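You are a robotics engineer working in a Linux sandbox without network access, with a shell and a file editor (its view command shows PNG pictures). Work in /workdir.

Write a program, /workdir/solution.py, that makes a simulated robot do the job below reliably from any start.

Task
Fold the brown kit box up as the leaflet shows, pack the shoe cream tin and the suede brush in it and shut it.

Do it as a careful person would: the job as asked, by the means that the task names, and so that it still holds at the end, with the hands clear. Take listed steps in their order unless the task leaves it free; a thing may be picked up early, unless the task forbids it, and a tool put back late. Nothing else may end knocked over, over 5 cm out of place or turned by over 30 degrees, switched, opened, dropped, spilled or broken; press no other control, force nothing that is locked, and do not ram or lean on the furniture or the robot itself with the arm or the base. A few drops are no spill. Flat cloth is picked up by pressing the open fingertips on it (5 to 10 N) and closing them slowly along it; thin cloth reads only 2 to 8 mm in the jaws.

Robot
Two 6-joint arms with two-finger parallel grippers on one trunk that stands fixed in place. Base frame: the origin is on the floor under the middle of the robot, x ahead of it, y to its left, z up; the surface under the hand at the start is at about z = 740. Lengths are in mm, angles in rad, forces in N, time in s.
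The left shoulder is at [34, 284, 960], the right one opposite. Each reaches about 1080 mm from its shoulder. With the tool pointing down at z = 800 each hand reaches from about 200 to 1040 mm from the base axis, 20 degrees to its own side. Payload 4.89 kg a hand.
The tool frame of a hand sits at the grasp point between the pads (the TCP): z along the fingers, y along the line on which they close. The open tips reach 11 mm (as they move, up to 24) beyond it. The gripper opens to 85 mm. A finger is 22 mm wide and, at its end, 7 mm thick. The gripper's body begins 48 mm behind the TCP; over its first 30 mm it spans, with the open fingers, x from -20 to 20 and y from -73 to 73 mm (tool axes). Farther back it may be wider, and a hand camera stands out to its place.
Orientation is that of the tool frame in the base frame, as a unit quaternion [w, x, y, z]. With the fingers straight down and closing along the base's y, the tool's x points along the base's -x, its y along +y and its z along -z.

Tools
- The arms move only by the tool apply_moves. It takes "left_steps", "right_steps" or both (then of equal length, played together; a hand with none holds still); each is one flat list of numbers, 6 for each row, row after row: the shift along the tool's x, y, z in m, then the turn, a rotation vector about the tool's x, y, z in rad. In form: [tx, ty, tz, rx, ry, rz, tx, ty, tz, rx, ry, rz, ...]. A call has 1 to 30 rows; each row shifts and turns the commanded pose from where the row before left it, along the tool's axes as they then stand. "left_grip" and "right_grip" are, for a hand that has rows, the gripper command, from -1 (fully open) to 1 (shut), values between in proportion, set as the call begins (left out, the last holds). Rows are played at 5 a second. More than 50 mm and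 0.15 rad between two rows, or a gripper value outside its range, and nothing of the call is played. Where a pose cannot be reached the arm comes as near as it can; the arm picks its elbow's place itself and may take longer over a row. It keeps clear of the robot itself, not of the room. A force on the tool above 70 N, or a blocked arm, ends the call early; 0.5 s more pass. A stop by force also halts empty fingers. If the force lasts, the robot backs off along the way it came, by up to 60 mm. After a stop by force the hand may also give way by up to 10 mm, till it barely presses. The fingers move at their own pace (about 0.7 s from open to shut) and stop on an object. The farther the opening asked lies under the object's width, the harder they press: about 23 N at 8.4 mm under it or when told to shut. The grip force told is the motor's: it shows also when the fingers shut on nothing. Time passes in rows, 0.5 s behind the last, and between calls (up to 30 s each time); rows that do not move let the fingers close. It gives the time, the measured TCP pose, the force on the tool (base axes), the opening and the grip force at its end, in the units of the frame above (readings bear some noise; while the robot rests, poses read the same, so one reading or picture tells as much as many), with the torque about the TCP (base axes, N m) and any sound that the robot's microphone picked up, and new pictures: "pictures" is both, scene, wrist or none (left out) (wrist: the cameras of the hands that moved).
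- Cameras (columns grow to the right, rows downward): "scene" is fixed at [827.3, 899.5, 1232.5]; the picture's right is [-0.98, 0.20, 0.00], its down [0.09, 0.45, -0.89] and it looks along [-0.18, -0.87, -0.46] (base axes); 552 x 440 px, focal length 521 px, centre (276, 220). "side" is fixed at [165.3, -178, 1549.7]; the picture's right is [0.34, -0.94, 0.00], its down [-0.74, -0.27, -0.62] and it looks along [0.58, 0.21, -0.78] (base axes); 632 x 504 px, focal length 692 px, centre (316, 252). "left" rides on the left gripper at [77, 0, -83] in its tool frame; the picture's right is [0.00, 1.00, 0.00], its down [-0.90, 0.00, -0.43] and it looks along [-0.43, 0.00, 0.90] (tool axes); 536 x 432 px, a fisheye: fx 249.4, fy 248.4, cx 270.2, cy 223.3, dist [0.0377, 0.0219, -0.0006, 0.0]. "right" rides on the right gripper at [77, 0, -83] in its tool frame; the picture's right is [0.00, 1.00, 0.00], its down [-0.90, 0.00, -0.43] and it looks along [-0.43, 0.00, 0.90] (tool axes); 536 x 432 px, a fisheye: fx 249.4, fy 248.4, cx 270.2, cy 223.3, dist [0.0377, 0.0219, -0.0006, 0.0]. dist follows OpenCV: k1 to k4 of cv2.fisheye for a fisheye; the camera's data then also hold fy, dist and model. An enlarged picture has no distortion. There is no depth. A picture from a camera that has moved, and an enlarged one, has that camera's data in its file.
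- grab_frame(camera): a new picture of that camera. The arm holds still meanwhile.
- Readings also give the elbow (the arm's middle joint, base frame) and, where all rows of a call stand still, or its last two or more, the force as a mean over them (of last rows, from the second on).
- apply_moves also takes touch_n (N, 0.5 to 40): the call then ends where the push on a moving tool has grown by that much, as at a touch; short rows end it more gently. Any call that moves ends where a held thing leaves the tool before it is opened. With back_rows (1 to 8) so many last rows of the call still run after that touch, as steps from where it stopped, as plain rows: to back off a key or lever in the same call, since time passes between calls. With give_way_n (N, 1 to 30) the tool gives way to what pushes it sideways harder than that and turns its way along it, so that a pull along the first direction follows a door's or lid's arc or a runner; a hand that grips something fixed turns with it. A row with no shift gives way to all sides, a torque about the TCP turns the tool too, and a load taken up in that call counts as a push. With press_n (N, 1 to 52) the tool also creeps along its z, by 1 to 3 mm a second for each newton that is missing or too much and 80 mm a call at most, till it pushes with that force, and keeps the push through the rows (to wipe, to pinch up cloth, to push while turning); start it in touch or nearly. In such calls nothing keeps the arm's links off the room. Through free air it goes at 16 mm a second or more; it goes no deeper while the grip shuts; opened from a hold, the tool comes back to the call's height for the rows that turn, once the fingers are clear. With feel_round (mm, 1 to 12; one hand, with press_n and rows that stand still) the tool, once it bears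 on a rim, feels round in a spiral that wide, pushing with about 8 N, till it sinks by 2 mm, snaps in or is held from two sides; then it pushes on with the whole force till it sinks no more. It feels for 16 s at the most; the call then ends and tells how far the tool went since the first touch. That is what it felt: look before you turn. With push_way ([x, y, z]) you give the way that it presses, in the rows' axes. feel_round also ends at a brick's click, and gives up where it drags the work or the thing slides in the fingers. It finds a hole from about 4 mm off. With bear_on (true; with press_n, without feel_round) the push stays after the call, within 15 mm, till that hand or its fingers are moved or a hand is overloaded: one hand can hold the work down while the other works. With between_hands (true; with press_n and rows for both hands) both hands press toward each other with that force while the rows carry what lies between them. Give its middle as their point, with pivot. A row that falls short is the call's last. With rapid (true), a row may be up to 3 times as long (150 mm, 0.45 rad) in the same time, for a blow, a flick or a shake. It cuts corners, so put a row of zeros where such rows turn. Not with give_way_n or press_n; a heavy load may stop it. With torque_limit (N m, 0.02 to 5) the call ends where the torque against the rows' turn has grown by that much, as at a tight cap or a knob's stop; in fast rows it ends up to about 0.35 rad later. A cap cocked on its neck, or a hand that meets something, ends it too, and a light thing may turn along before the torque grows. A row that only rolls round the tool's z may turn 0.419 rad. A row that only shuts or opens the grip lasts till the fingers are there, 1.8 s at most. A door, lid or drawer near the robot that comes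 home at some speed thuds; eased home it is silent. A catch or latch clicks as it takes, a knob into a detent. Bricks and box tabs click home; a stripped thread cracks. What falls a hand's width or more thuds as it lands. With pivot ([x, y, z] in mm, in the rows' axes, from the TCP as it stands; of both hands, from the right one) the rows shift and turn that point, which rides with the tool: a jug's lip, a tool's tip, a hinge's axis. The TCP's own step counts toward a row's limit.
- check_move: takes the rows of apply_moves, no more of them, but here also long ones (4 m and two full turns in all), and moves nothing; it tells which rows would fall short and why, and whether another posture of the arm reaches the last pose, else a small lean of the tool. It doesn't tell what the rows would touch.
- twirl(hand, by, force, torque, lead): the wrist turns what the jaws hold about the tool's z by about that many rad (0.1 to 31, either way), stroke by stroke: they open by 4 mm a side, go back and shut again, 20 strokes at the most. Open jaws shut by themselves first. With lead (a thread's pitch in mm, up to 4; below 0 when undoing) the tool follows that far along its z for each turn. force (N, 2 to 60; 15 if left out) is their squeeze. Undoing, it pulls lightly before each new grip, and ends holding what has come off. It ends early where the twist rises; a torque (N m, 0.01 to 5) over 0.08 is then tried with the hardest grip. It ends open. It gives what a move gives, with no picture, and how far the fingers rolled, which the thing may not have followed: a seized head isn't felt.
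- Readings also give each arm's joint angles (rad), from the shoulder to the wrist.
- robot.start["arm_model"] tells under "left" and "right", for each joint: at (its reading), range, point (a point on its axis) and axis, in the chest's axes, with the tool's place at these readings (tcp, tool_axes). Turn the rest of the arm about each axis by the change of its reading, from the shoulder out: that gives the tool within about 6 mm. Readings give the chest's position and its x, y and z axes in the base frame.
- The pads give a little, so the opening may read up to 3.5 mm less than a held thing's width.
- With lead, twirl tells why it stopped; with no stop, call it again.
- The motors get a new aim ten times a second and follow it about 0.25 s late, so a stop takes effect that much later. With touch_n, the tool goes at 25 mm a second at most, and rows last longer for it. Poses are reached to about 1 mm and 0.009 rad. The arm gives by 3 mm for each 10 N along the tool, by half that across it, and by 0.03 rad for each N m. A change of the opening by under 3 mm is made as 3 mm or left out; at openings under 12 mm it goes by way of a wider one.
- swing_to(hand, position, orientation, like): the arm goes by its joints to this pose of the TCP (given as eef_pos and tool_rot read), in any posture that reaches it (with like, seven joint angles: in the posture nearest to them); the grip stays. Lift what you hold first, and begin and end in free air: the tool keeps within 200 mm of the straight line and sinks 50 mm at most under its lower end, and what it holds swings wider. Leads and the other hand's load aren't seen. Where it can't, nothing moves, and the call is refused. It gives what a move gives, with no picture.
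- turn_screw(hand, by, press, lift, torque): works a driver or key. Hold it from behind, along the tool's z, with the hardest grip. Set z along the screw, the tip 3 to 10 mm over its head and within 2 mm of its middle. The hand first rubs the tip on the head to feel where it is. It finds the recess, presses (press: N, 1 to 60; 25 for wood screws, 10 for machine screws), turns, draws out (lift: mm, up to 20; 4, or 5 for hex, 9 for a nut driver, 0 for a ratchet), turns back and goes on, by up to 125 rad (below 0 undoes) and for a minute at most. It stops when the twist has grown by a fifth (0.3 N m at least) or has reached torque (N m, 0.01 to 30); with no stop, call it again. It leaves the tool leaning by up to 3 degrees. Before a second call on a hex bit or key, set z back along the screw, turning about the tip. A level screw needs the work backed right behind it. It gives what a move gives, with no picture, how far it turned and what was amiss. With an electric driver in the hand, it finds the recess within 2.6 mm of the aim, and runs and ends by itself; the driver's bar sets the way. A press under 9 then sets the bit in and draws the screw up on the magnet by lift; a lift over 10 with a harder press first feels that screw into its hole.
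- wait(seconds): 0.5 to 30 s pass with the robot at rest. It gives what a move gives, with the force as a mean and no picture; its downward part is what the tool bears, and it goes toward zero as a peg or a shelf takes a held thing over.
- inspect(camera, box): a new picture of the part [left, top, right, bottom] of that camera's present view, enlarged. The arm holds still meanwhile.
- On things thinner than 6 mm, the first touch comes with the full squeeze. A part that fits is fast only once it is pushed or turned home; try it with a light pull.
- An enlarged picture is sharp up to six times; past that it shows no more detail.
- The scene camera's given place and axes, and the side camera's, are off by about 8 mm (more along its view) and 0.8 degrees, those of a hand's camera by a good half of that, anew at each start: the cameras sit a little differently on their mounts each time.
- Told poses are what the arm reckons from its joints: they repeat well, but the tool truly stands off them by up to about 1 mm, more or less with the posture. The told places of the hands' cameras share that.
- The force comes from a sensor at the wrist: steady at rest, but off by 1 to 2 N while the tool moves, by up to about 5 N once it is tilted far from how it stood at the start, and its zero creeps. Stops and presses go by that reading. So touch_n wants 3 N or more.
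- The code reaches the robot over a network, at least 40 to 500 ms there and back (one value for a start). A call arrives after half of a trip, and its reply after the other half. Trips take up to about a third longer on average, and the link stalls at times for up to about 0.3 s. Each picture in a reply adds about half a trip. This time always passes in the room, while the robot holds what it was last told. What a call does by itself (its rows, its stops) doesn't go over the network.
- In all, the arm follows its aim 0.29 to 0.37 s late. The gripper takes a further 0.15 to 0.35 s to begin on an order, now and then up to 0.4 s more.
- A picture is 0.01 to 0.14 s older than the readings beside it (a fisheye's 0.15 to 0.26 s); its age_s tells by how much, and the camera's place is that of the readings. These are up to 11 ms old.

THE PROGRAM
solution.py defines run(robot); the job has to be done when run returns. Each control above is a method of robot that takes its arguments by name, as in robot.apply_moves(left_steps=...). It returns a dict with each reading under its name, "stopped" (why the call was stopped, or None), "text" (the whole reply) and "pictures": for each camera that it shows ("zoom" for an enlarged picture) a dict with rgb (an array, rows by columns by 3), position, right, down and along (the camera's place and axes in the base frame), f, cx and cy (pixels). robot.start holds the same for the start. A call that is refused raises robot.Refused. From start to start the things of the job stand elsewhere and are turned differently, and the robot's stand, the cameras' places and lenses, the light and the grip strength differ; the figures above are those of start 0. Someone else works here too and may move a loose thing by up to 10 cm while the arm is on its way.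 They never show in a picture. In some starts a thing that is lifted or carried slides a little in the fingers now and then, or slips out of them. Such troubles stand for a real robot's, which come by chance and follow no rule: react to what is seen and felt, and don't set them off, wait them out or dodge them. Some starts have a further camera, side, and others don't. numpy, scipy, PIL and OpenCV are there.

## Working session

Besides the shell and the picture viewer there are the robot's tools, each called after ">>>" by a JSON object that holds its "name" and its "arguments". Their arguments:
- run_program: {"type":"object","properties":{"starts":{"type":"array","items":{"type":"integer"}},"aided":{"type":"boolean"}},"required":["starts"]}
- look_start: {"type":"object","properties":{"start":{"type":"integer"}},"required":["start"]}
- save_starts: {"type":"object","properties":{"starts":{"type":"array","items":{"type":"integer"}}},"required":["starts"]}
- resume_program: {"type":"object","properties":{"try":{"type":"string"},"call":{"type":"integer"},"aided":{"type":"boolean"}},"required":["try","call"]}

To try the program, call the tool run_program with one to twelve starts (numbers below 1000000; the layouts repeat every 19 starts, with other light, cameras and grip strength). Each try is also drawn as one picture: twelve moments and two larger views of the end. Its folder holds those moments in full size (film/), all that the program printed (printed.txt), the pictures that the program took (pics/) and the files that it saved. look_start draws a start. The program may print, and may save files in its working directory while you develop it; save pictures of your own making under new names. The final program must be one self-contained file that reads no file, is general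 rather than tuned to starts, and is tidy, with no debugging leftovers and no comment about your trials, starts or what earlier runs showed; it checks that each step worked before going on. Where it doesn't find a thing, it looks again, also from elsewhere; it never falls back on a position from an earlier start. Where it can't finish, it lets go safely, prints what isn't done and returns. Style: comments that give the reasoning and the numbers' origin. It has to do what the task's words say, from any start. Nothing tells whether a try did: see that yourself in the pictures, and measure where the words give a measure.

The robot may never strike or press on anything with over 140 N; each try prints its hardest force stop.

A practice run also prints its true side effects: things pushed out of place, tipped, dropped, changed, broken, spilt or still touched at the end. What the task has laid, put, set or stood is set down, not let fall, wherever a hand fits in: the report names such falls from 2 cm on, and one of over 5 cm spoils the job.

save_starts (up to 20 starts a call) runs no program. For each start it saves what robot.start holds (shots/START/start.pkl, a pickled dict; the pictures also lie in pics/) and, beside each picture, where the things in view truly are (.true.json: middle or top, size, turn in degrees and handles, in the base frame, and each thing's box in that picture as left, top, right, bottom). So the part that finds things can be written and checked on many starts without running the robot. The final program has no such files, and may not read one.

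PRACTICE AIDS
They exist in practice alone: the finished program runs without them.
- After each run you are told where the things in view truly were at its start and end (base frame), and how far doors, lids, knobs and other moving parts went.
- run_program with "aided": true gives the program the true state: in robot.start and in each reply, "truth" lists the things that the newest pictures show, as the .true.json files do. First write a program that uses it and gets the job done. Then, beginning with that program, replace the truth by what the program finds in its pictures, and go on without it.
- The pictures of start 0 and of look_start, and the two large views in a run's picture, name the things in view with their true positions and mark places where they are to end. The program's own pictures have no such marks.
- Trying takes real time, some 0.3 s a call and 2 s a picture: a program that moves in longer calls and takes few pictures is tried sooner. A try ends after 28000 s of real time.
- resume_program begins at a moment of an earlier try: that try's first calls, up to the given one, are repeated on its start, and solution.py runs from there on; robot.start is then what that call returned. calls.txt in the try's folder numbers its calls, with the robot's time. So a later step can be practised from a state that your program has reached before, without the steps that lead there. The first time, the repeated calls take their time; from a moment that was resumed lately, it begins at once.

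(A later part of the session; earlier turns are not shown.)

>>> {"name": "run_program", "arguments": {"starts": [4,8,10,13,18], "aided": true}}

```text
start 4: the program ran to its end; ended at 76 s after 26 calls; force stops 0; side effects: none; picture: runs/033_start4/film.png
truly, at the start (base frame, mm): brown kit box middle [746.0, 65.0, 741.0], turned -41.0 degrees; shoe cream tin middle [542.0, -84.0, 750.0], turned -118.0 degrees; brown kit box inside top [747.0, 66.0, 743.0], turned -41.0 degrees; suede brush middle [559.0, -184.0, 752.0], turned 67.0 degrees; brown kit box left side middle [653.0, 145.0, 741.0], turned to 0.0 degrees (shut 90.0, open 0.0); brown kit box inner wall middle [638.0, -60.0, 741.0], turned to -0.0 degrees (shut 90.0, open 0.0); brown kit box left back ear middle [723.0, 225.0, 741.0], turned to 0.0 degrees (shut 90.0, open 0.0); brown kit box wall top middle [657.0, -38.0, 741.0], turned to -0.0 degrees (shut 90.0, open 0.0); brown kit box left front ear middle [583.0, 63.0, 741.0], turned to -0.0 degrees (shut 90.0, open 0.0); brown kit box front wall middle [676.0, -16.0, 741.0], turned to -0.0 degrees (shut 90.0, open 0.0); brown kit box right front ear middle [768.0, -96.0, 741.0], turned to -0.0 degrees (shut 90.0, open 0.0); brown kit box left lid wing middle [800.0, 299.0, 741.0], turned to 0.0 degrees (shut 90.0, open 0.0); brown kit box back wall middle [816.0, 146.0, 741.0], turned to -0.0 degrees (shut 90.0, open 0.0); brown kit box lid middle [882.0, 223.0, 741.0], turned to 0.0 degrees (shut 90.0, open 0.0)
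truly, at the end (base frame, mm): brown kit box middle [746.0, 65.0, 741.0], turned -41.0 degrees; shoe cream tin middle [542.0, -84.0, 750.0], turned -118.0 degrees; brown kit box inside top [747.0, 66.0, 743.0], turned -41.0 degrees; suede brush middle [559.0, -184.0, 752.0], turned 67.0 degrees
truly, parts that move: brown kit box left side turns from 90 (shut) to 0 (open) degrees: 0 at the start, 0 to 0 on the way, 0 at the end; brown kit box inner wall turns from 90 (shut) to 0 (open) degrees: -0 at the start, -0 to -0 on the way, -0 at the end; brown kit box left back ear turns from 90 (shut) to 0 (open) degrees: 0 at the start, 0 to 0 on the way, 0 at the end; brown kit box wall top turns from 90 (shut) to 0 (open) degrees: -0 at the start, -0 to -0 on the way, -0 at the end; brown kit box left front ear turns from 90 (shut) to 0 (open) degrees: -0 at the start, -0 to -0 on the way, -0 at the end; brown kit box front wall turns from 90 (shut) to 0 (open) degrees: -0 at the start, -0 to -0 on the way, -0 at the end; brown kit box right front ear turns from 90 (shut) to 0 (open) degrees: -0 at the start, -0 to -0 on the way, -0 at the end; brown kit box left lid wing turns from 90 (shut) to 0 (open) degrees: 0 at the start, 0 to 0 on the way, 0 at the end

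start 8: the program ran to its end; ended at 76 s after 26 calls; force stops 0; side effects: none; picture: runs/033_start8/film.png
truly, at the start (base frame, mm): brown kit box middle [627.0, -33.0, 741.0], turned -12.0 degrees; shoe cream tin middle [369.0, -175.0, 750.0], turned -132.0 degrees; brown kit box inside top [627.0, -31.0, 743.0], turned -12.0 degrees; suede brush middle [448.0, -224.0, 752.0], turned 68.0 degrees; leaflet middle [806.0, -257.0, 873.0], turned -134.0 degrees; brown kit box left back ear middle [528.0, 96.0, 741.0], turned to 0.0 degrees (shut 90.0, open 0.0); brown kit box back wall middle [648.0, 72.0, 741.0], turned to -0.0 degrees (shut 90.0, open 0.0); brown kit box left lid wing middle [560.0, 198.0, 741.0], turned to 0.0 degrees (shut 90.0, open 0.0); brown kit box lid middle [669.0, 172.0, 741.0], turned to -0.0 degrees (shut 90.0, open 0.0); brown kit box left side middle [507.0, -9.0, 741.0], turned to 0.0 degrees (shut 90.0, open 0.0); brown kit box lid flap middle [688.0, 268.0, 741.0], turned to 0.0 degrees (shut 90.0, open 0.0); brown kit box right back ear middle [768.0, 47.0, 741.0], turned to 0.0 degrees (shut 90.0, open 0.0); brown kit box right lid wing middle [779.0, 153.0, 741.0], turned to 0.0 degrees (shut 90.0, open 0.0); brown kit box inner wall middle [594.0, -194.0, 741.0], turned to -0.0 degrees (shut 90.0, open 0.0); brown kit box right front ear middle [725.0, -163.0, 741.0], turned to -0.0 degrees (shut 90.0, open 0.0); brown kit box wall top middle [599.0, -166.0, 741.0], turned to -0.0 degrees (shut 90.0, open 0.0)
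truly, at the end (base frame, mm): brown kit box middle [627.0, -33.0, 741.0], turned -12.0 degrees; shoe cream tin middle [369.0, -175.0, 750.0], turned -132.0 degrees; brown kit box inside top [627.0, -31.0, 743.0], turned -12.0 degrees; suede brush middle [448.0, -224.0, 752.0], turned 68.0 degrees; brown kit box left lid wing middle [560.0, 198.0, 741.0], turned to 0.0 degrees (shut 90.0, open 0.0); brown kit box inner wall middle [594.0, -194.0, 741.0], turned to -0.0 degrees (shut 90.0, open 0.0)
truly, parts that move: brown kit box left back ear turns from 90 (shut) to 0 (open) degrees: 0 at the start, 0 to 0 on the way, 0 at the end; brown kit box back wall turns from 90 (shut) to 0 (open) degrees: -0 at the start, -0 to -0 on the way, -0 at the end; brown kit box left lid wing turns from 90 (shut) to 0 (open) degrees: 0 at the start, 0 to 0 on the way, 0 at the end; brown kit box lid turns from 90 (shut) to 0 (open) degrees: -0 at the start, -0 to -0 on the way, -0 at the end; brown kit box left side turns from 90 (shut) to 0 (open) degrees: 0 at the start, 0 to 0 on the way, 0 at the end; brown kit box lid flap turns from 90 (shut) to 0 (open) degrees: 0 at the start, 0 to 0 on the way, 0 at the end; brown kit box right back ear turns from 90 (shut) to 0 (open) degrees: 0 at the start, 0 to 0 on the way, 0 at the end; brown kit box right lid wing turns from 90 (shut) to 0 (open) degrees: 0 at the start, 0 to 0 on the way, 0 at the end

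start 10: the program ran to its end; ended at 86 s after 26 calls; force stops 0; side effects: none; picture: runs/033_start10/film.png
truly, at the start (base frame, mm): brown kit box middle [652.0, 113.0, 741.0], turned -13.0 degrees; shoe cream tin middle [443.0, -56.0, 750.0], turned -157.0 degrees; brown kit box inside top [653.0, 115.0, 743.0], turned -13.0 degrees; suede brush middle [498.0, -171.0, 752.0], turned 35.0 degrees; brown kit box back wall middle [677.0, 218.0, 741.0], turned to -0.0 degrees (shut 90.0, open 0.0); brown kit box left back ear middle [558.0, 245.0, 741.0], turned to 0.0 degrees (shut 90.0, open 0.0); brown kit box lid middle [700.0, 317.0, 741.0], turned to -0.0 degrees (shut 90.0, open 0.0); brown kit box left lid wing middle [592.0, 346.0, 741.0], turned to 0.0 degrees (shut 90.0, open 0.0); brown kit box right back ear middle [795.0, 189.0, 741.0], turned to 0.0 degrees (shut 90.0, open 0.0); brown kit box left side middle [533.0, 141.0, 741.0], turned to 0.0 degrees (shut 90.0, open 0.0); brown kit box right lid wing middle [810.0, 294.0, 741.0], turned to 0.0 degrees (shut 90.0, open 0.0); brown kit box right side middle [771.0, 85.0, 741.0], turned to 0.0 degrees (shut 90.0, open 0.0); brown kit box lid flap middle [722.0, 412.0, 741.0], turned to 0.0 degrees (shut 90.0, open 0.0); brown kit box inner wall middle [614.0, -47.0, 741.0], turned to -0.0 degrees (shut 90.0, open 0.0); brown kit box wall top middle [621.0, -19.0, 741.0], turned to -0.0 degrees (shut 90.0, open 0.0); brown kit box front wall middle [628.0, 9.0, 741.0], turned to -0.0 degrees (shut 90.0, open 0.0)
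truly, at the end (base frame, mm): brown kit box middle [652.0, 113.0, 741.0], turned -13.0 degrees; shoe cream tin middle [443.0, -56.0, 750.0], turned -157.0 degrees; brown kit box inside top [653.0, 115.0, 743.0], turned -13.0 degrees; suede brush middle [498.0, -171.0, 752.0], turned 35.0 degrees; brown kit box left lid wing middle [592.0, 346.0, 741.0], turned to 0.0 degrees (shut 90.0, open 0.0); brown kit box left back ear middle [558.0, 245.0, 741.0], turned to 0.0 degrees (shut 90.0, open 0.0)
truly, parts that move: brown kit box back wall turns from 90 (shut) to 0 (open) degrees: -0 at the start, -0 to -0 on the way, -0 at the end; brown kit box left back ear turns from 90 (shut) to 0 (open) degrees: 0 at the start, 0 to 0 on the way, 0 at the end; brown kit box lid turns from 90 (shut) to 0 (open) degrees: -0 at the start, -0 to -0 on the way, -0 at the end; brown kit box left lid wing turns from 90 (shut) to 0 (open) degrees: 0 at the start, 0 to 0 on the way, 0 at the end; brown kit box right back ear turns from 90 (shut) to 0 (open) degrees: 0 at the start, 0 to 0 on the way, 0 at the end; brown kit box left side turns from 90 (shut) to 0 (open) degrees: 0 at the start, 0 to 0 on the way, 0 at the end; brown kit box right lid wing turns from 90 (shut) to 0 (open) degrees: 0 at the start, 0 to 0 on the way, 0 at the end; brown kit box right side turns from 90 (shut) to 0 (open) degrees: 0 at the start, 0 to 0 on the way, 0 at the end

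start 13: the program ran to its end; ended at 76 s after 26 calls; force stops 0; side effects: none; picture: runs/033_start13/film.png
truly, at the start (base frame, mm): brown kit box middle [711.0, 156.0, 741.0], turned -62.0 degrees; shoe cream tin middle [524.0, -30.0, 750.0], turned -145.0 degrees; brown kit box inside top [713.0, 156.0, 743.0], turned -62.0 degrees; suede brush middle [713.0, -100.0, 752.0], turned -55.0 degrees; brown kit box left back ear middle [749.0, 313.0, 741.0], turned to 0.0 degrees (shut 90.0, open 0.0); brown kit box left side middle [655.0, 264.0, 741.0], turned to -0.0 degrees (shut 90.0, open 0.0); brown kit box left lid wing middle [848.0, 353.0, 741.0], turned to 0.0 degrees (shut 90.0, open 0.0); brown kit box left front ear middle [559.0, 214.0, 741.0], turned to -0.0 degrees (shut 90.0, open 0.0); brown kit box back wall middle [806.0, 205.0, 741.0], turned to -0.0 degrees (shut 90.0, open 0.0); brown kit box lid middle [897.0, 253.0, 741.0], turned to 0.0 degrees (shut 90.0, open 0.0); brown kit box front wall middle [616.0, 106.0, 741.0], turned to -0.0 degrees (shut 90.0, open 0.0); brown kit box right front ear middle [673.0, -2.0, 741.0], turned to -0.0 degrees (shut 90.0, open 0.0); brown kit box wall top middle [591.0, 92.0, 741.0], turned to -0.0 degrees (shut 90.0, open 0.0); brown kit box inner wall middle [565.0, 79.0, 741.0], turned to -0.0 degrees (shut 90.0, open 0.0); brown kit box lid flap middle [983.0, 298.0, 741.0], turned to 0.0 degrees (shut 90.0, open 0.0); brown kit box right side middle [768.0, 47.0, 741.0], turned to 0.0 degrees (shut 90.0, open 0.0)
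truly, at the end (base frame, mm): brown kit box middle [711.0, 156.0, 741.0], turned -62.0 degrees; shoe cream tin middle [524.0, -30.0, 750.0], turned -145.0 degrees; brown kit box inside top [713.0, 156.0, 743.0], turned -62.0 degrees; suede brush middle [713.0, -100.0, 752.0], turned -55.0 degrees; brown kit box left front ear middle [559.0, 214.0, 741.0], turned to -0.0 degrees (shut 90.0, open 0.0)
truly, parts that move: brown kit box left back ear turns from 90 (shut) to 0 (open) degrees: 0 at the start, 0 to 0 on the way, 0 at the end; brown kit box left side turns from 90 (shut) to 0 (open) degrees: -0 at the start, -0 to -0 on the way, -0 at the end; brown kit box left lid wing turns from 90 (shut) to 0 (open) degrees: 0 at the start, 0 to 0 on the way, 0 at the end; brown kit box left front ear turns from 90 (shut) to 0 (open) degrees: -0 at the start, -0 to -0 on the way, -0 at the end; brown kit box back wall turns from 90 (shut) to 0 (open) degrees: -0 at the start, -0 to -0 on the way, -0 at the end; brown kit box lid turns from 90 (shut) to 0 (open) degrees: 0 at the start, 0 to 0 on the way, 0 at the end; brown kit box front wall turns from 90 (shut) to 0 (open) degrees: -0 at the start, -0 to -0 on the way, -0 at the end; brown kit box right front ear turns from 90 (shut) to 0 (open) degrees: -0 at the start, -0 to -0 on the way, -0 at the end

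start 18: the program ran to its end; ended at 85 s after 26 calls; force stops 0; side effects: none; picture: runs/033_start18/film.png
truly, at the start (base frame, mm): brown kit box middle [480.0, 155.0, 741.0], turned 31.0 degrees; shoe cream tin middle [479.0, -120.0, 750.0], turned -63.0 degrees; brown kit box inside top [479.0, 157.0, 743.0], turned 31.0 degrees; suede brush middle [623.0, -130.0, 752.0], turned -62.0 degrees; leaflet middle [819.0, 258.0, 873.0], turned -93.0 degrees; brown kit box inner wall middle [564.0, 14.0, 741.0], turned to -0.0 degrees (shut 90.0, open 0.0); brown kit box left front ear middle [430.0, 0.0, 741.0], turned to -0.0 degrees (shut 90.0, open 0.0); brown kit box wall top middle [550.0, 38.0, 741.0], turned to -0.0 degrees (shut 90.0, open 0.0); brown kit box front wall middle [535.0, 63.0, 741.0], turned to -0.0 degrees (shut 90.0, open 0.0); brown kit box right back ear middle [530.0, 310.0, 741.0], turned to 0.0 degrees (shut 90.0, open 0.0); brown kit box right side middle [585.0, 218.0, 741.0], turned to 0.0 degrees (shut 90.0, open 0.0); brown kit box right lid wing middle [467.0, 395.0, 741.0], turned to 0.0 degrees (shut 90.0, open 0.0); brown kit box left side middle [375.0, 93.0, 741.0], turned to 0.0 degrees (shut 90.0, open 0.0); brown kit box right front ear middle [640.0, 126.0, 741.0], turned to -0.0 degrees (shut 90.0, open 0.0); brown kit box back wall middle [425.0, 247.0, 741.0], turned to -0.0 degrees (shut 90.0, open 0.0)
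truly, at the end (base frame, mm): brown kit box middle [480.0, 155.0, 741.0], turned 31.0 degrees; shoe cream tin middle [479.0, -120.0, 750.0], turned -63.0 degrees; brown kit box inside top [479.0, 157.0, 743.0], turned 31.0 degrees; suede brush middle [623.0, -130.0, 752.0], turned -62.0 degrees; brown kit box lid flap middle [322.0, 419.0, 741.0], turned to 0.0 degrees (shut 90.0, open 0.0); brown kit box lid middle [372.0, 335.0, 741.0], turned to -0.0 degrees (shut 90.0, open 0.0); brown kit box right lid wing middle [467.0, 395.0, 741.0], turned to 0.0 degrees (shut 90.0, open 0.0); brown kit box left lid wing middle [275.0, 280.0, 741.0], turned to 0.0 degrees (shut 90.0, open 0.0); brown kit box back wall middle [425.0, 247.0, 741.0], turned to -0.0 degrees (shut 90.0, open 0.0); brown kit box right back ear middle [530.0, 310.0, 741.0], turned to 0.0 degrees (shut 90.0, open 0.0); brown kit box left back ear middle [320.0, 184.0, 741.0], turned to 0.0 degrees (shut 90.0, open 0.0); brown kit box right side middle [585.0, 218.0, 741.0], turned to 0.0 degrees (shut 90.0, open 0.0)
truly, parts that move: brown kit box inner wall turns from 90 (shut) to 0 (open) degrees: -0 at the start, -0 to -0 on the way, -0 at the end; brown kit box left front ear turns from 90 (shut) to 0 (open) degrees: -0 at the start, -0 to -0 on the way, -0 at the end; brown kit box wall top turns from 90 (shut) to 0 (open) degrees: -0 at the start, -0 to -0 on the way, -0 at the end; brown kit box front wall turns from 90 (shut) to 0 (open) degrees: -0 at the start, -0 to -0 on the way, -0 at the end; brown kit box right back ear turns from 90 (shut) to 0 (open) degrees: 0 at the start, 0 to 0 on the way, 0 at the end; brown kit box right side turns from 90 (shut) to 0 (open) degrees: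 0 at the start, 0 to 0 on the way, 0 at the end; brown kit box right lid wing turns from 90 (shut) to 0 (open) degrees: 0 at the start, 0 to 0 on the way, 0 at the end; brown kit box left side turns from 90 (shut) to 0 (open) degrees: 0 at the start, 0 to 0 on the way, 0 at the end
```

```bash
cd /workdir && ls && wc -l dev/*.py && cat dev/core.py
```

```text
dev
pics
runs
shots
solution.py
start0
tmp
   43 dev/aid.py
   33 dev/arm.py
  311 dev/core.py
   13 dev/lay.py
  104 dev/lib.py
   12 dev/mont.py
   76 dev/steps.py
  123 dev/steps2.py
   54 dev/steps3.py
  769 total
import itertools
import numpy as np
from scipy.spatial.transform import Rotation
from scipy.spatial import cKDTree
import cv2

X, Y, UP = np.eye(3)
HANDS = ('left', 'right')
OTHER = {'left': 'right', 'right': 'left'}

def sn(a): return np.sin(np.radians(a))
def cs(a): return np.cos(np.radians(a))
def heading(a): return np.array([cs(a), sn(a), 0.])
def unit(v): return np.asarray(v, float) / np.linalg.norm(v)
def rot(axis, a): return Rotation.from_rotvec(unit(axis) * np.radians(a)).as_matrix()
def pose(R=np.eye(3), p=(0, 0, 0)):
    T = np.eye(4); T[:3, :3] = R; T[:3, 3] = p
    return T
def inv(T): return pose(T[:3, :3].T, -T[:3, :3].T @ T[:3, 3])
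def apply(T, P): return np.asarray(P, float) @ T[:3, :3].T + T[:3, 3]
def shifted(T, d): return pose(T[:3, :3], T[:3, 3] + d)
def axes(z, x):
    z = unit(z); x = unit(x - np.dot(x, z) * z)
    return np.column_stack([x, np.cross(z, x), z])
def upright(camera, toward=X, lean=0): return axes(-(UP * cs(lean) + toward * sn(lean)), camera)
def step_between(A, B):
    D = inv(A) @ B
    return D[:3, 3], Rotation.from_matrix(D[:3, :3]).as_rotvec()

CARD = 2.7
def mirrored(half): return half + [(-x, y) for x, y in reversed(half)]
PANELS = {
    'base': (None, (0, 0), X, mirrored([(96.5, -81.7), (96.5, 81.7)])),
    'front wall': ('base', (0, -81.7), -Y, mirrored([(95, -81.7), (95, -132.7)])),
    'wall top': ('front wall', (0, -132.7), -Y, mirrored([(93, -132.7), (93, -139.3)])),
    'inner wall': ('wall top', (0, -139.3), -Y, mirrored([(93, -139.3), (90, -185.8), (72, -185.8), (67, -189.3), (39, -189.3), (33, -185.8)])),
    'back wall': ('base', (0, 81.7), Y, mirrored([(96, 81.7), (96, 132.7)])),
    'lid': ('back wall', (0, 132.7), Y, mirrored([(92, 132.7), (92, 285.8)])),
    'lid flap': ('lid', (0, 285.8), Y, mirrored([(87, 285.8), (87, 288), (74.5, 329)])),
}
SIDES = {'left': -1, 'right': 1}
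for _side, _x in SIDES.items():
    PANELS[f'{_side} side'] = ('base', (96.5 * _x, 0), _x * X, [(96.5 * _x, -78.2), (147.7 * _x, -78.2), (147.7 * _x, 78.2), (96.5 * _x, 78.2)])
    PANELS[f'{_side} lid wing'] = ('lid', (92 * _x, 215), _x * X, [(x * _x, y) for x, y in ((92, 140), (102, 142), (110, 147), (118, 155), (126, 167), (135, 189), (135, 245), (94, 279), (92, 279))])
    for _end, _y in (('front', -1), ('back', 1)):
        PANELS[f'{_side} {_end} ear'] = (f'{_side} side', (122 * _x, 78.2 * _y), _y * Y, [(x * _x, y * _y) for x, y in ((99, 78.2), (145.3, 78.2), (145.3, 118), (136, 137), (99, 137))])

def panel_frames(angles, root='base'):
    F = {}
    for name, (parent, hinge, out, _) in PANELS.items():
        if parent is None: F[name] = np.eye(4); continue
        R, p = rot(np.cross(out, UP), angles.get(name, 0)), np.array([*hinge, CARD / 2])
        F[name] = F[parent] @ pose(R, p - R @ p)
    back = inv(F[root])
    return {name: back @ T for name, T in F.items()}

def along_outline(outline, pitch):
    P = np.array(outline, float)
    return np.vstack([np.linspace(a, b, int(np.linalg.norm(b - a) / pitch) + 1, endpoint=False) for a, b in zip(P, np.roll(P, -1, 0))])
def panel_points(outline):
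    P = np.array(outline, np.float32); (x0, y0), (x1, y1) = P.min(0), P.max(0)
    inner = [(x, y) for x in np.arange(x0, x1, 14.) for y in np.arange(y0, y1, 14.) if cv2.pointPolygonTest(P, (float(x), float(y)), False) > 0]
    P = np.vstack([along_outline(outline, 8), np.reshape(inner, (-1, 2))])
    return np.column_stack([P, np.full(len(P), CARD / 2)])
POINTS = {name: panel_points(p[3]) for name, p in PANELS.items()}

def tip_length(w): return 24 - 0.92 * (56.9 - np.sqrt(57.15 ** 2 - (w / 2 - 5) ** 2))
def hand_balls(w):
    g, k = w / 2, 44 + w * 0.1
    fingers = [(0, s * y, z, r) for y, z, r in ((g + 2, 12 - w * .15, 12), (g + 4, -8 - w * .1, 13), (g * .8 + 14, -35, 21)) for s in (1, -1)]
    rest = [(0, s * y, z, r) for s in (1, -1) for y, z, r in ((k, -66, 23), (k - 5, -88, 22))]
    rest += [(0, 0, -80, 30), (0, 0, -125, 42), (81, 0, -96, 22), (55, 0, -112, 12), (-38, 0, -100, 27), (0, 0, -165, 44), (0, 0, -205, 44), (0, 0, -242, 50), (0, 0, -275, 46)]
    return np.array(fingers + rest, float)
FINGER_BALLS = 2

class Arm:
    def __init__(s, hand):
        s.side = 1 if hand == 'left' else -1; s.shoulder = np.array([60, 420. * s.side, 960])
    def solve(s, T):
        z = T[:3, 2]; W = T[:3, 3] - 242 * z; d = W - s.shoulder
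        e = heading(np.degrees(np.arctan2(d[1], d[0]) + s.side * np.arcsin(min(1, 134 / np.hypot(*d[:2])))))
        l = np.array([-e[1], e[0], 0]); n = -s.side * l
        a = unit(np.cross(z, l)); V = W - 100 * a; U = V - 127 * n
        q = np.array([(U - s.shoulder) @ e, (U - s.shoulder)[2]]); D = np.linalg.norm(q); Dc = np.clip(D, 40, 816)
        al = np.arctan2(q[1], q[0]) + np.arccos((425 ** 2 + Dc ** 2 - 392 ** 2) / (2 * 425 * Dc))
        E = s.shoulder + 425 * (np.cos(al) * e + np.sin(al) * UP)
        roll = np.degrees(np.arctan2(a @ T[:3, 1], -a @ T[:3, 0]))
        return W, V, U, E, n, roll, min(817 - D, D - 200)
    def roll(s, T): return s.solve(T)[5]
    def body(s, T, w):
        W, V, U, E, n, roll, reach = s.solve(T); H = hand_balls(w); H[:, :3] = apply(T, H[:, :3])
        def link(A, B, r, k): return np.column_stack([np.linspace(A, B, k), np.full(k, r)])
        return np.vstack([H, link(W, V + (V - W) * .25, 46, 4), link(V, U - n * 20, 48, 4), link(U, E, 48, 8), link(E + n * 131, s.shoulder + n * 138, 65, 7)]), min(2 * (172 - abs(roll)), reach - 4)
    def blend(s, A, B):
        ra, rb = s.roll(A), s.roll(B)
        turn = max(abs(rb - ra), np.degrees(np.linalg.norm(step_between(A, B)[1])))
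        n = int(max(np.linalg.norm(B[:3, 3] - A[:3, 3]) / 30, turn / 7.5)) + 1
        path = []
        for f in np.arange(1, n) / n:
            M = A + (B - A) * f; M[:3, :3] = axes(M[:3, 2], X)
            path.append(M @ pose(rot(UP, ra + (rb - ra) * f - s.roll(M))))
        return path + [B]
ARM = {h: Arm(h) for h in HANDS}
def gap(A, B): return (np.linalg.norm(A[:, None, :3] - B[None, :, :3], axis=2) - A[:, None, 3] - B[None, :, 3]).min()

class Failed(Exception): pass

class Hands:
    def __init__(s, robot):
        s.robot = robot; s.last = dict(robot.start); s.aim = {h: s.at(h) for h in HANDS}
        s.opening = {h: s.last[h + '_gripper_width'] for h in HANDS}
        s.table = 740.; s.box = np.eye(4); s.angles = {}; s.root = 'base'; s.leaflet = None; s.loose = {}; s.heard = ''
    def call(s, name, **k):
        r = getattr(s.robot, name)(**k); s.last.update(r)
        s.heard += ' '.join(l for l in r['text'].split('\n') if l.startswith('heard'))
        return r
    def at(s, h):
        w, x, y, z = s.last[h + '_tool_rot']
        return pose(Rotation.from_quat([x, y, z, w]).as_matrix(), s.last[h + '_eef_pos'])
    def force(s, h): return s.box[:3, :3].T @ np.array(s.last[h + '_ft_force'])
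    def move(s, h, path, mm=45, rest=1, opening=None, **k):
        rows, A = [], s.aim[h]
        for B in ([path] if isinstance(path, np.ndarray) else path):
            d, r = step_between(A, B); n = int(max(np.linalg.norm(d) / mm, np.linalg.norm(r) / 0.14)) + 1; A0 = A
            for f in np.arange(1, n + 1) / n:
                M = A0 @ pose(Rotation.from_rotvec(r * f).as_matrix(), d * f); dd, rr = step_between(A, M)
                rows.append([*dd / 1000, *rr]); A = M
        rows += [[0.] * 6] * rest
        if opening is not None: s.opening[h] = opening; k[h + '_grip'] = float(1 - opening / 42.5)
        for i in range(0, len(rows), 30):
            r = s.call('apply_moves', **{h + '_steps': [float(v) for row in rows[i:i + 30] for v in row]}, **k)
            if r['stopped']: s.aim[h] = s.at(h); return r['stopped']
        s.aim[h] = s.at(h) if 'press_n' in k else A
    def settle(s, h): s.aim[h] = s.at(h)
    def place(s, R, p, point=(0, 0, 24)): return s.box @ pose(R, np.asarray(p, float) - R @ point)

    # ---- room
    def cloud(s, angles={}, without=(), root=None):
        F = panel_frames({**s.angles, **angles}, root or s.root)
        return cKDTree(np.vstack([apply(s.box @ F[n], POINTS[n]) for n in PANELS if n not in without]))
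    def room(s, h, T, w, cloud, fingers=False):
        B, joints = ARM[h].body(T, w); leaflet = loose = card = 99
        if s.leaflet is not None:
            d = apply(inv(s.leaflet), B[:, :3])
            out = np.column_stack([abs(d[:, 0]) - 210, d[:, 2] * sn(27) - d[:, 1] * cs(27), d[:, 2] - 265, d[:, 1] - 193])
            leaflet = (np.where(out.max(1) > 0, np.linalg.norm(np.maximum(out, 0), axis=1), out.max(1)) - B[:, 3]).min()
        if s.loose: loose = gap(B, np.vstack(list(s.loose.values())))
        C = B if fingers else B[FINGER_BALLS:]
        if cloud is not None: card = (cloud.query(C[:, :3])[0] - C[:, 3]).min() + (0 if fingers else 12)
        return B, [joints, leaflet, loose, card, (C[:, 2] - C[:, 3]).min() - s.table + (0 if fingers else 12)]
    def rate(s, h, poses, w, clouds):
        if not isinstance(clouds, list): clouds = [clouds]
        R = [s.room(h, poses[min(i, len(poses) - 1)], w, clouds[min(i, len(clouds) - 1)]) for i in range(max(len(poses), len(clouds)))]
        return [b for b, _ in R[:len(poses)]], min(min(m) for _, m in R)
    def choose(s, first, second=None, enough=22):
        """options: (cost, hand, poses, opening, clouds, payload)"""
        def rated(options):
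            out = []
            for cost, h, poses, w, clouds, payload in options:
                if min(min(ARM[h].solve(T)[6], 172 - abs(ARM[h].roll(T))) for T in (poses[0], poses[-1])) < 0: continue
                B, m = s.rate(h, poses, w, clouds); cost += 0.01 * abs(ARM[h].roll(poses[0]))
                out.append((min(m, enough) - cost, cost, min(m, enough), h, B, payload))
            return sorted(out, key=lambda o: -o[0])
        first = rated(first); best = (-1e9, -1e9, None)
        if second is None: return (first[0][2], first[0][5]) if first else best[1:]
        second = rated(second)
        for sa, ca, ma, ha, Ba, pa in first:
            for sb, cb, mb, hb, Bb, pb in second:
                if sb - ca <= best[0]: break
                if ha == hb or min(ma, mb) - ca - cb <= best[0]: continue
                m = min(ma, mb, *(gap(a, b) for a in Ba for b in Bb))
                if m - ca - cb > best[0]: best = (m - ca - cb, m, (pa, pb))
        return best[1:]
    def home(s, h):
        return pose(upright(X), [400, 400 * ARM[h].side, s.table + 330])
    def route(s, h, goal, w, other):
        A, cloud = s.at(h), s.cloud(); other = ARM[OTHER[h]].body(other, s.opening[OTHER[h]])[0]
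        def margin(T):
            B, m = s.room(h, T, w, cloud, True); return np.array(m + [gap(B, other)])
        ma, mg = margin(A), margin(goal)
        if mg[-1] < 0: return None
        def raised(T, z, back=0):
            return shifted(T, UP * max(0, s.table + z - T[2, 3]) + back * unit((ARM[h].shoulder - T[:3, 3]) * [1, 1, 0]))
        rng = np.random.default_rng(0)
        tries = [[raised(A, z, b), raised(goal, z, c)] for z in (110, 170, 240, 320) for b, c in ((0, 0), (0, 40), (40, 0), (40, 40))]
        tries += [[raised(A, z, b), s.home(h), raised(goal, z, b)] for z in (130, 220, 320) for b in (0, 40)]
        tries += [[shifted(T, rng.normal(0, 45, 3) + (UP * rng.uniform(0, 1) - T[:3, 2] * rng.uniform(0, 1)) * 130) for T in (A, goal)] for _ in range(60)]
        for via in tries:
            path = [T for a, b in zip([A] + via, via + [goal]) for T in ARM[h].blend(a, b)]
            def need(T): return np.min([[2, 25, 15, 15, 15, 25]] + [m - 3 + 0.1 * np.linalg.norm(T[:3, 3] - E[:3, 3]) for m, E in ((ma, A), (mg, goal))], 0)
            if all((margin(T) >= need(T)).all() for T in path): return path
    def travel(s, h, goal, opening=None, shove=True):
        w = max(s.opening[h], opening or 0); o = OTHER[h]
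        path = s.route(h, goal, w, s.at(o))
        if path is None and shove:
            s.travel(o, s.home(o), shove=False); path = s.route(h, goal, w, s.at(o))
        if path is None: raise Failed(f'no free way for the {h} hand')
        s.settle(h); why = s.move(h, path, rest=2, opening=opening)
        if why: raise Failed(f'the {h} hand was stopped on its way: {why}')
        s.settle(h)

class Folder(Hands):
    def holders(s, points, clouds, leans=(0, 15, 27, 38), hands=HANDS):
        for h, p, lean in itertools.product(hands, points, leans):
            for toward, cam in itertools.product(range(0, 360, 45) if lean else [0], range(0, 360, 45)):
                R = upright(heading(cam), heading(toward), lean)
                H = s.place(R, [*p, CARD][:3], lowest(R))
                yield lean * 0.2, h, [H], 0, clouds, (h, H)
    def bear(s, h, N):
        H = s.aim[h]; inward = unit((ARM[h].shoulder - H[:3, 3]) * [1, 1, 0])
        s.move(h, H, rest=4, press_n=N, bear_on=True, push_way=[float(v) for v in H[:3, :3].T @ unit(0.22 * inward - UP)]); s.log('bear', h)
    def hold(s, h, H, N, w, W):
        s.travel(h, shifted(H, UP * 25), 0); s.travel(w, W, 0, shove=False); s.move(h, shifted(H, UP * 1.5)); s.bear(h, N)
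    def let_go(s, h, up=40):
        s.settle(h); s.move(h, shifted(s.aim[h], UP * up), rest=2); s.settle(h)
    def team(s, workers, holders, what):
        m, plan = s.choose(workers, holders); s.log(f'plan {what} {m:.0f}')
        if m < 0: raise Failed('no room for ' + what)
        return plan
    def pry(s, w, Q, out, L, passes):
        s.move(w, Q(L + 8, 4), rest=2); s.settle(w); s.move(w, Q(L + 8, -2), mm=3, rest=2)
        z = (s.at(w) - Q(L + 8, 0))[2, 3] + 0.2; r = L + 3
        for N, arc, extra in passes:
            s.move(w, [Q(r + 4, z), Q(r, z)], mm=3, rest=2)
            for _ in range(8):
                push = s.force(w) @ out
                if push > N - 1.5: break
                r -= np.clip((N - push) / 3.5, .7, 3); s.move(w, Q(r, z), rest=2)
            s.log(f'seated {r - L:.1f} z={z:.1f}', w)
            def on(a, e): return Q(r - L * (1 - cs(a)) + CARD / 2 * sn(a) - e, z + L * sn(a))
            s.move(w, [on(a, extra * min(1, a / 20)) for a in arc], mm=6, rest=2); s.log('pass', w)
            s.move(w, [on(a, extra * min(1, a / 20) - 2) for a in np.linspace(arc[-1], arc[-1] * .3, 5)] + [Q(r + 10, L * sn(arc[-1] * .3))], mm=10); s.log('off', w)
            r += 3
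        return z
    def crease(s, name, L, spot, points, top):
        _, hinge, out, _ = PANELS[name]; along = np.cross(UP, out); rho = L - 13
        origin = np.array([*hinge, 0.]) + along * spot
        def finger(R):
            c = (-11 * np.sign(R[:, 0] @ out), lowest(R)[1], 24)
            return lambda r, z: s.place(R, origin + out * r + UP * z, c)
        def around(a): return rho * cs(a) + CARD / 2 * sn(a), CARD / 2 + rho * sn(a) - CARD / 2 * cs(a)
        cloud = s.cloud(without=[n for n in PANELS if name in (n, PANELS[n][0])])
        def workers():
            for h, cam, lean in itertools.product(HANDS, (1, -1), (0, 12, -12, 25, -25)):
                R = upright(cam * out, along, lean); Q = finger(R)
                yield abs(lean) * 0.3, h, [Q(L + 8, 0), Q(L, 70), Q(*around(top))], 0, cloud, (h, R)
        (w, R), (h, H) = s.team(workers(), s.holders(points, cloud), name); Q = finger(R)
        s.hold(h, H, 35, w, Q(L + 8, 30))
        z = s.pry(w, Q, out, L, [(14, (2, 10, 18, 25, 30), 2)])
        s.move(w, [Q(L + 6, z + .3), Q(L - 3, z + .3)] + [Q(L * cs(a) - e, L * sn(a) - d) for a, e, d in ((20, 4, 8), (30, 4, 9), (40, 3, 12))], mm=4); s.log('pass2', w)
        s.move(w, [Q(L * cs(55), L * sn(55) - 15), Q(L * cs(70), rho - 6)] + [Q(*around(a)) for a in np.linspace(90, top, 7)], mm=6, rest=4); s.log('over', w)
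        s.move(w, [Q(*around(a)) for a in np.linspace(top, 60, 6)] + [Q(L * cs(55) + 4, z) for z in (around(60)[1], 70)], mm=14, rest=2); s.log('rest', w)
        s.let_go(h); s.look()
    def rock_up(s, top=88):
        def finger(R):
            def Q(a, press, h=20):
                L = 164.75 - press; return s.place(R, (0, 81.7 - L * cs(a) + h * sn(a), CARD / 2 + L * sn(a) + h * cs(a)), (11 * np.sign(R[1, 0]), 0, 24))
            return Q
        clouds = [s.cloud({'back wall': a}, root='lid') for a in (0, 45, 70, top)]
        def workers():
            for h, cam in itertools.product(HANDS, (Y, -Y)):
                R = upright(cam); yield 0, h, [finger(R)(a, -8) for a in (0, 45, 70, top)], 0, clouds, (h, R)
        (w, R), (h, H) = s.team(workers(), s.holders([(0, 120)], clouds), 'back wall'); Q = finger(R)
        s.hold(h, H, 30, w, Q(0, -10)); s.root = 'lid'
        s.move(w, Q(0, 3), mm=4, rest=2); s.log('seat', w)
        for a0, a1 in ((0, 30), (30, 50), (50, 70), (70, top)):
            s.move(w, [Q(a, 3) for a in np.linspace(a0, a1, 5)[1:]], mm=15, rest=2); s.log(f'rock {a1}', w)
        s.move(w, [Q(a, 3) for a in np.linspace(top, 42, 8)], mm=15, rest=2); s.log('back', w)
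        s.move(w, [Q(42, -10), Q(42, -40)], mm=8, rest=2); s.log('off', w)
        s.let_go(h); s.look()

    def slide(s, point, d, N=8):
        cloud = s.cloud(); d = np.array([*d, 0.]); D = s.box[:3, :3] @ d; box = s.box
        s.box = shifted(box, D); there = s.cloud(); s.box = box
        m, plan = s.choose([(c, h, [H, shifted(H, D)], 0, [cloud, there], (h, H)) for c, h, (H,), *_ in s.holders([point], None, (0, 15, 27))])
        s.log(f'plan slide {m:.0f}'); h, H = plan
        s.travel(h, shifted(H, UP * 25), 0); s.move(h, shifted(H, UP * 1.5)); s.bear(h, N)
        s.move(h, shifted(s.aim[h], D), mm=6, rest=2, press_n=N, push_way=[float(v) for v in -H[2, :3]]); s.log('slid', h)
        s.let_go(h); s.look()

    def shut(s):
        def bent(a): return {'back wall': min(a, 90), 'lid': max(a - 90, 0)}
        def finger(R):
            def Q(a):
                F = panel_frames(bent(a))['lid']
                p = apply(F, [0, 287, 0]) - UP * 20 if a < 90 else apply(F, [0, 267 - 0.25 * (a - 90), 0])
                return s.place(R, p + Y * 11)
            return Q
        def guide(R): return lambda y, z: s.place(R, (0, y, z), (11 * np.sign(R[1, 0]), 0, 24))
        a0 = s.angles['back wall']; stations = (a0 - 6, 60, 90, 120, 156, 166)
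        clouds = [s.cloud(bent(a)) for a in stations[:4]]
        def workers():
            for h, cam, lean in itertools.product(HANDS, range(0, 360, 30), (0, 12)):
                R = upright(heading(cam), Y, lean); yield lean * .2 + 4 * abs(cs(cam)), h, [finger(R)(a) for a in stations], 0, None, (h, R)
        def holders():
            for h, cam, lean in itertools.product(HANDS, (Y, -Y), (20, 26, 32)):
                G = guide(upright(cam, -Y, lean)); yield lean * .3, h, [G(-75, 57), G(-66, 78)], 0, None, (h, G, lean)
        (w, R), (h, G, lean) = s.team(workers(), holders(), 'lid'); Q = finger(R)
        s.hold(h, G(-75, 53.5 + 8 * np.tan(np.radians(lean))), 25, w, shifted(Q(a0 - 6), s.box[:3, 1] * 12))
        for a1 in (90, 120, 145, 156):
            s.move(w, [Q(a) for a in np.linspace(a0, a1, 8)], mm=15, rest=2); s.log(f'lid {a1}', w); a0 = a1
        s.settle(h); s.move(h, [G(-77, 62), G(-82, 80), G(-70, 86), G(-64, 86)], mm=8); s.log('guide', 'both')
        for a, y, z in ((160, -66, 80), (163, -67, 74), (167, -68, 68)):
            s.move(w, Q(a), rest=0); s.move(h, G(y, z)); s.log(f'lid {a}', 'both')
        s.move(h, [G(-85, 72), G(-150, 110)], mm=15); s.log('guide off', w)
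        for a in (171, 175, 178, 180, 181.5):
            s.move(w, Q(a), mm=6, rest=2); s.log(f'lid {a}', w)
            if s.force(w)[2] > 10 and a < 176: break
        s.move(w, [Q(176), shifted(Q(176), UP * 90)], mm=6, rest=3); s.log('off', w); s.look(); s.zoom((0, 0, 50), 140)

def lowest(R): return np.array([11 * np.sign(round(-R[2, 0], 2)), 5.7 * np.sign(round(-R[2, 1], 2)), 24])
```

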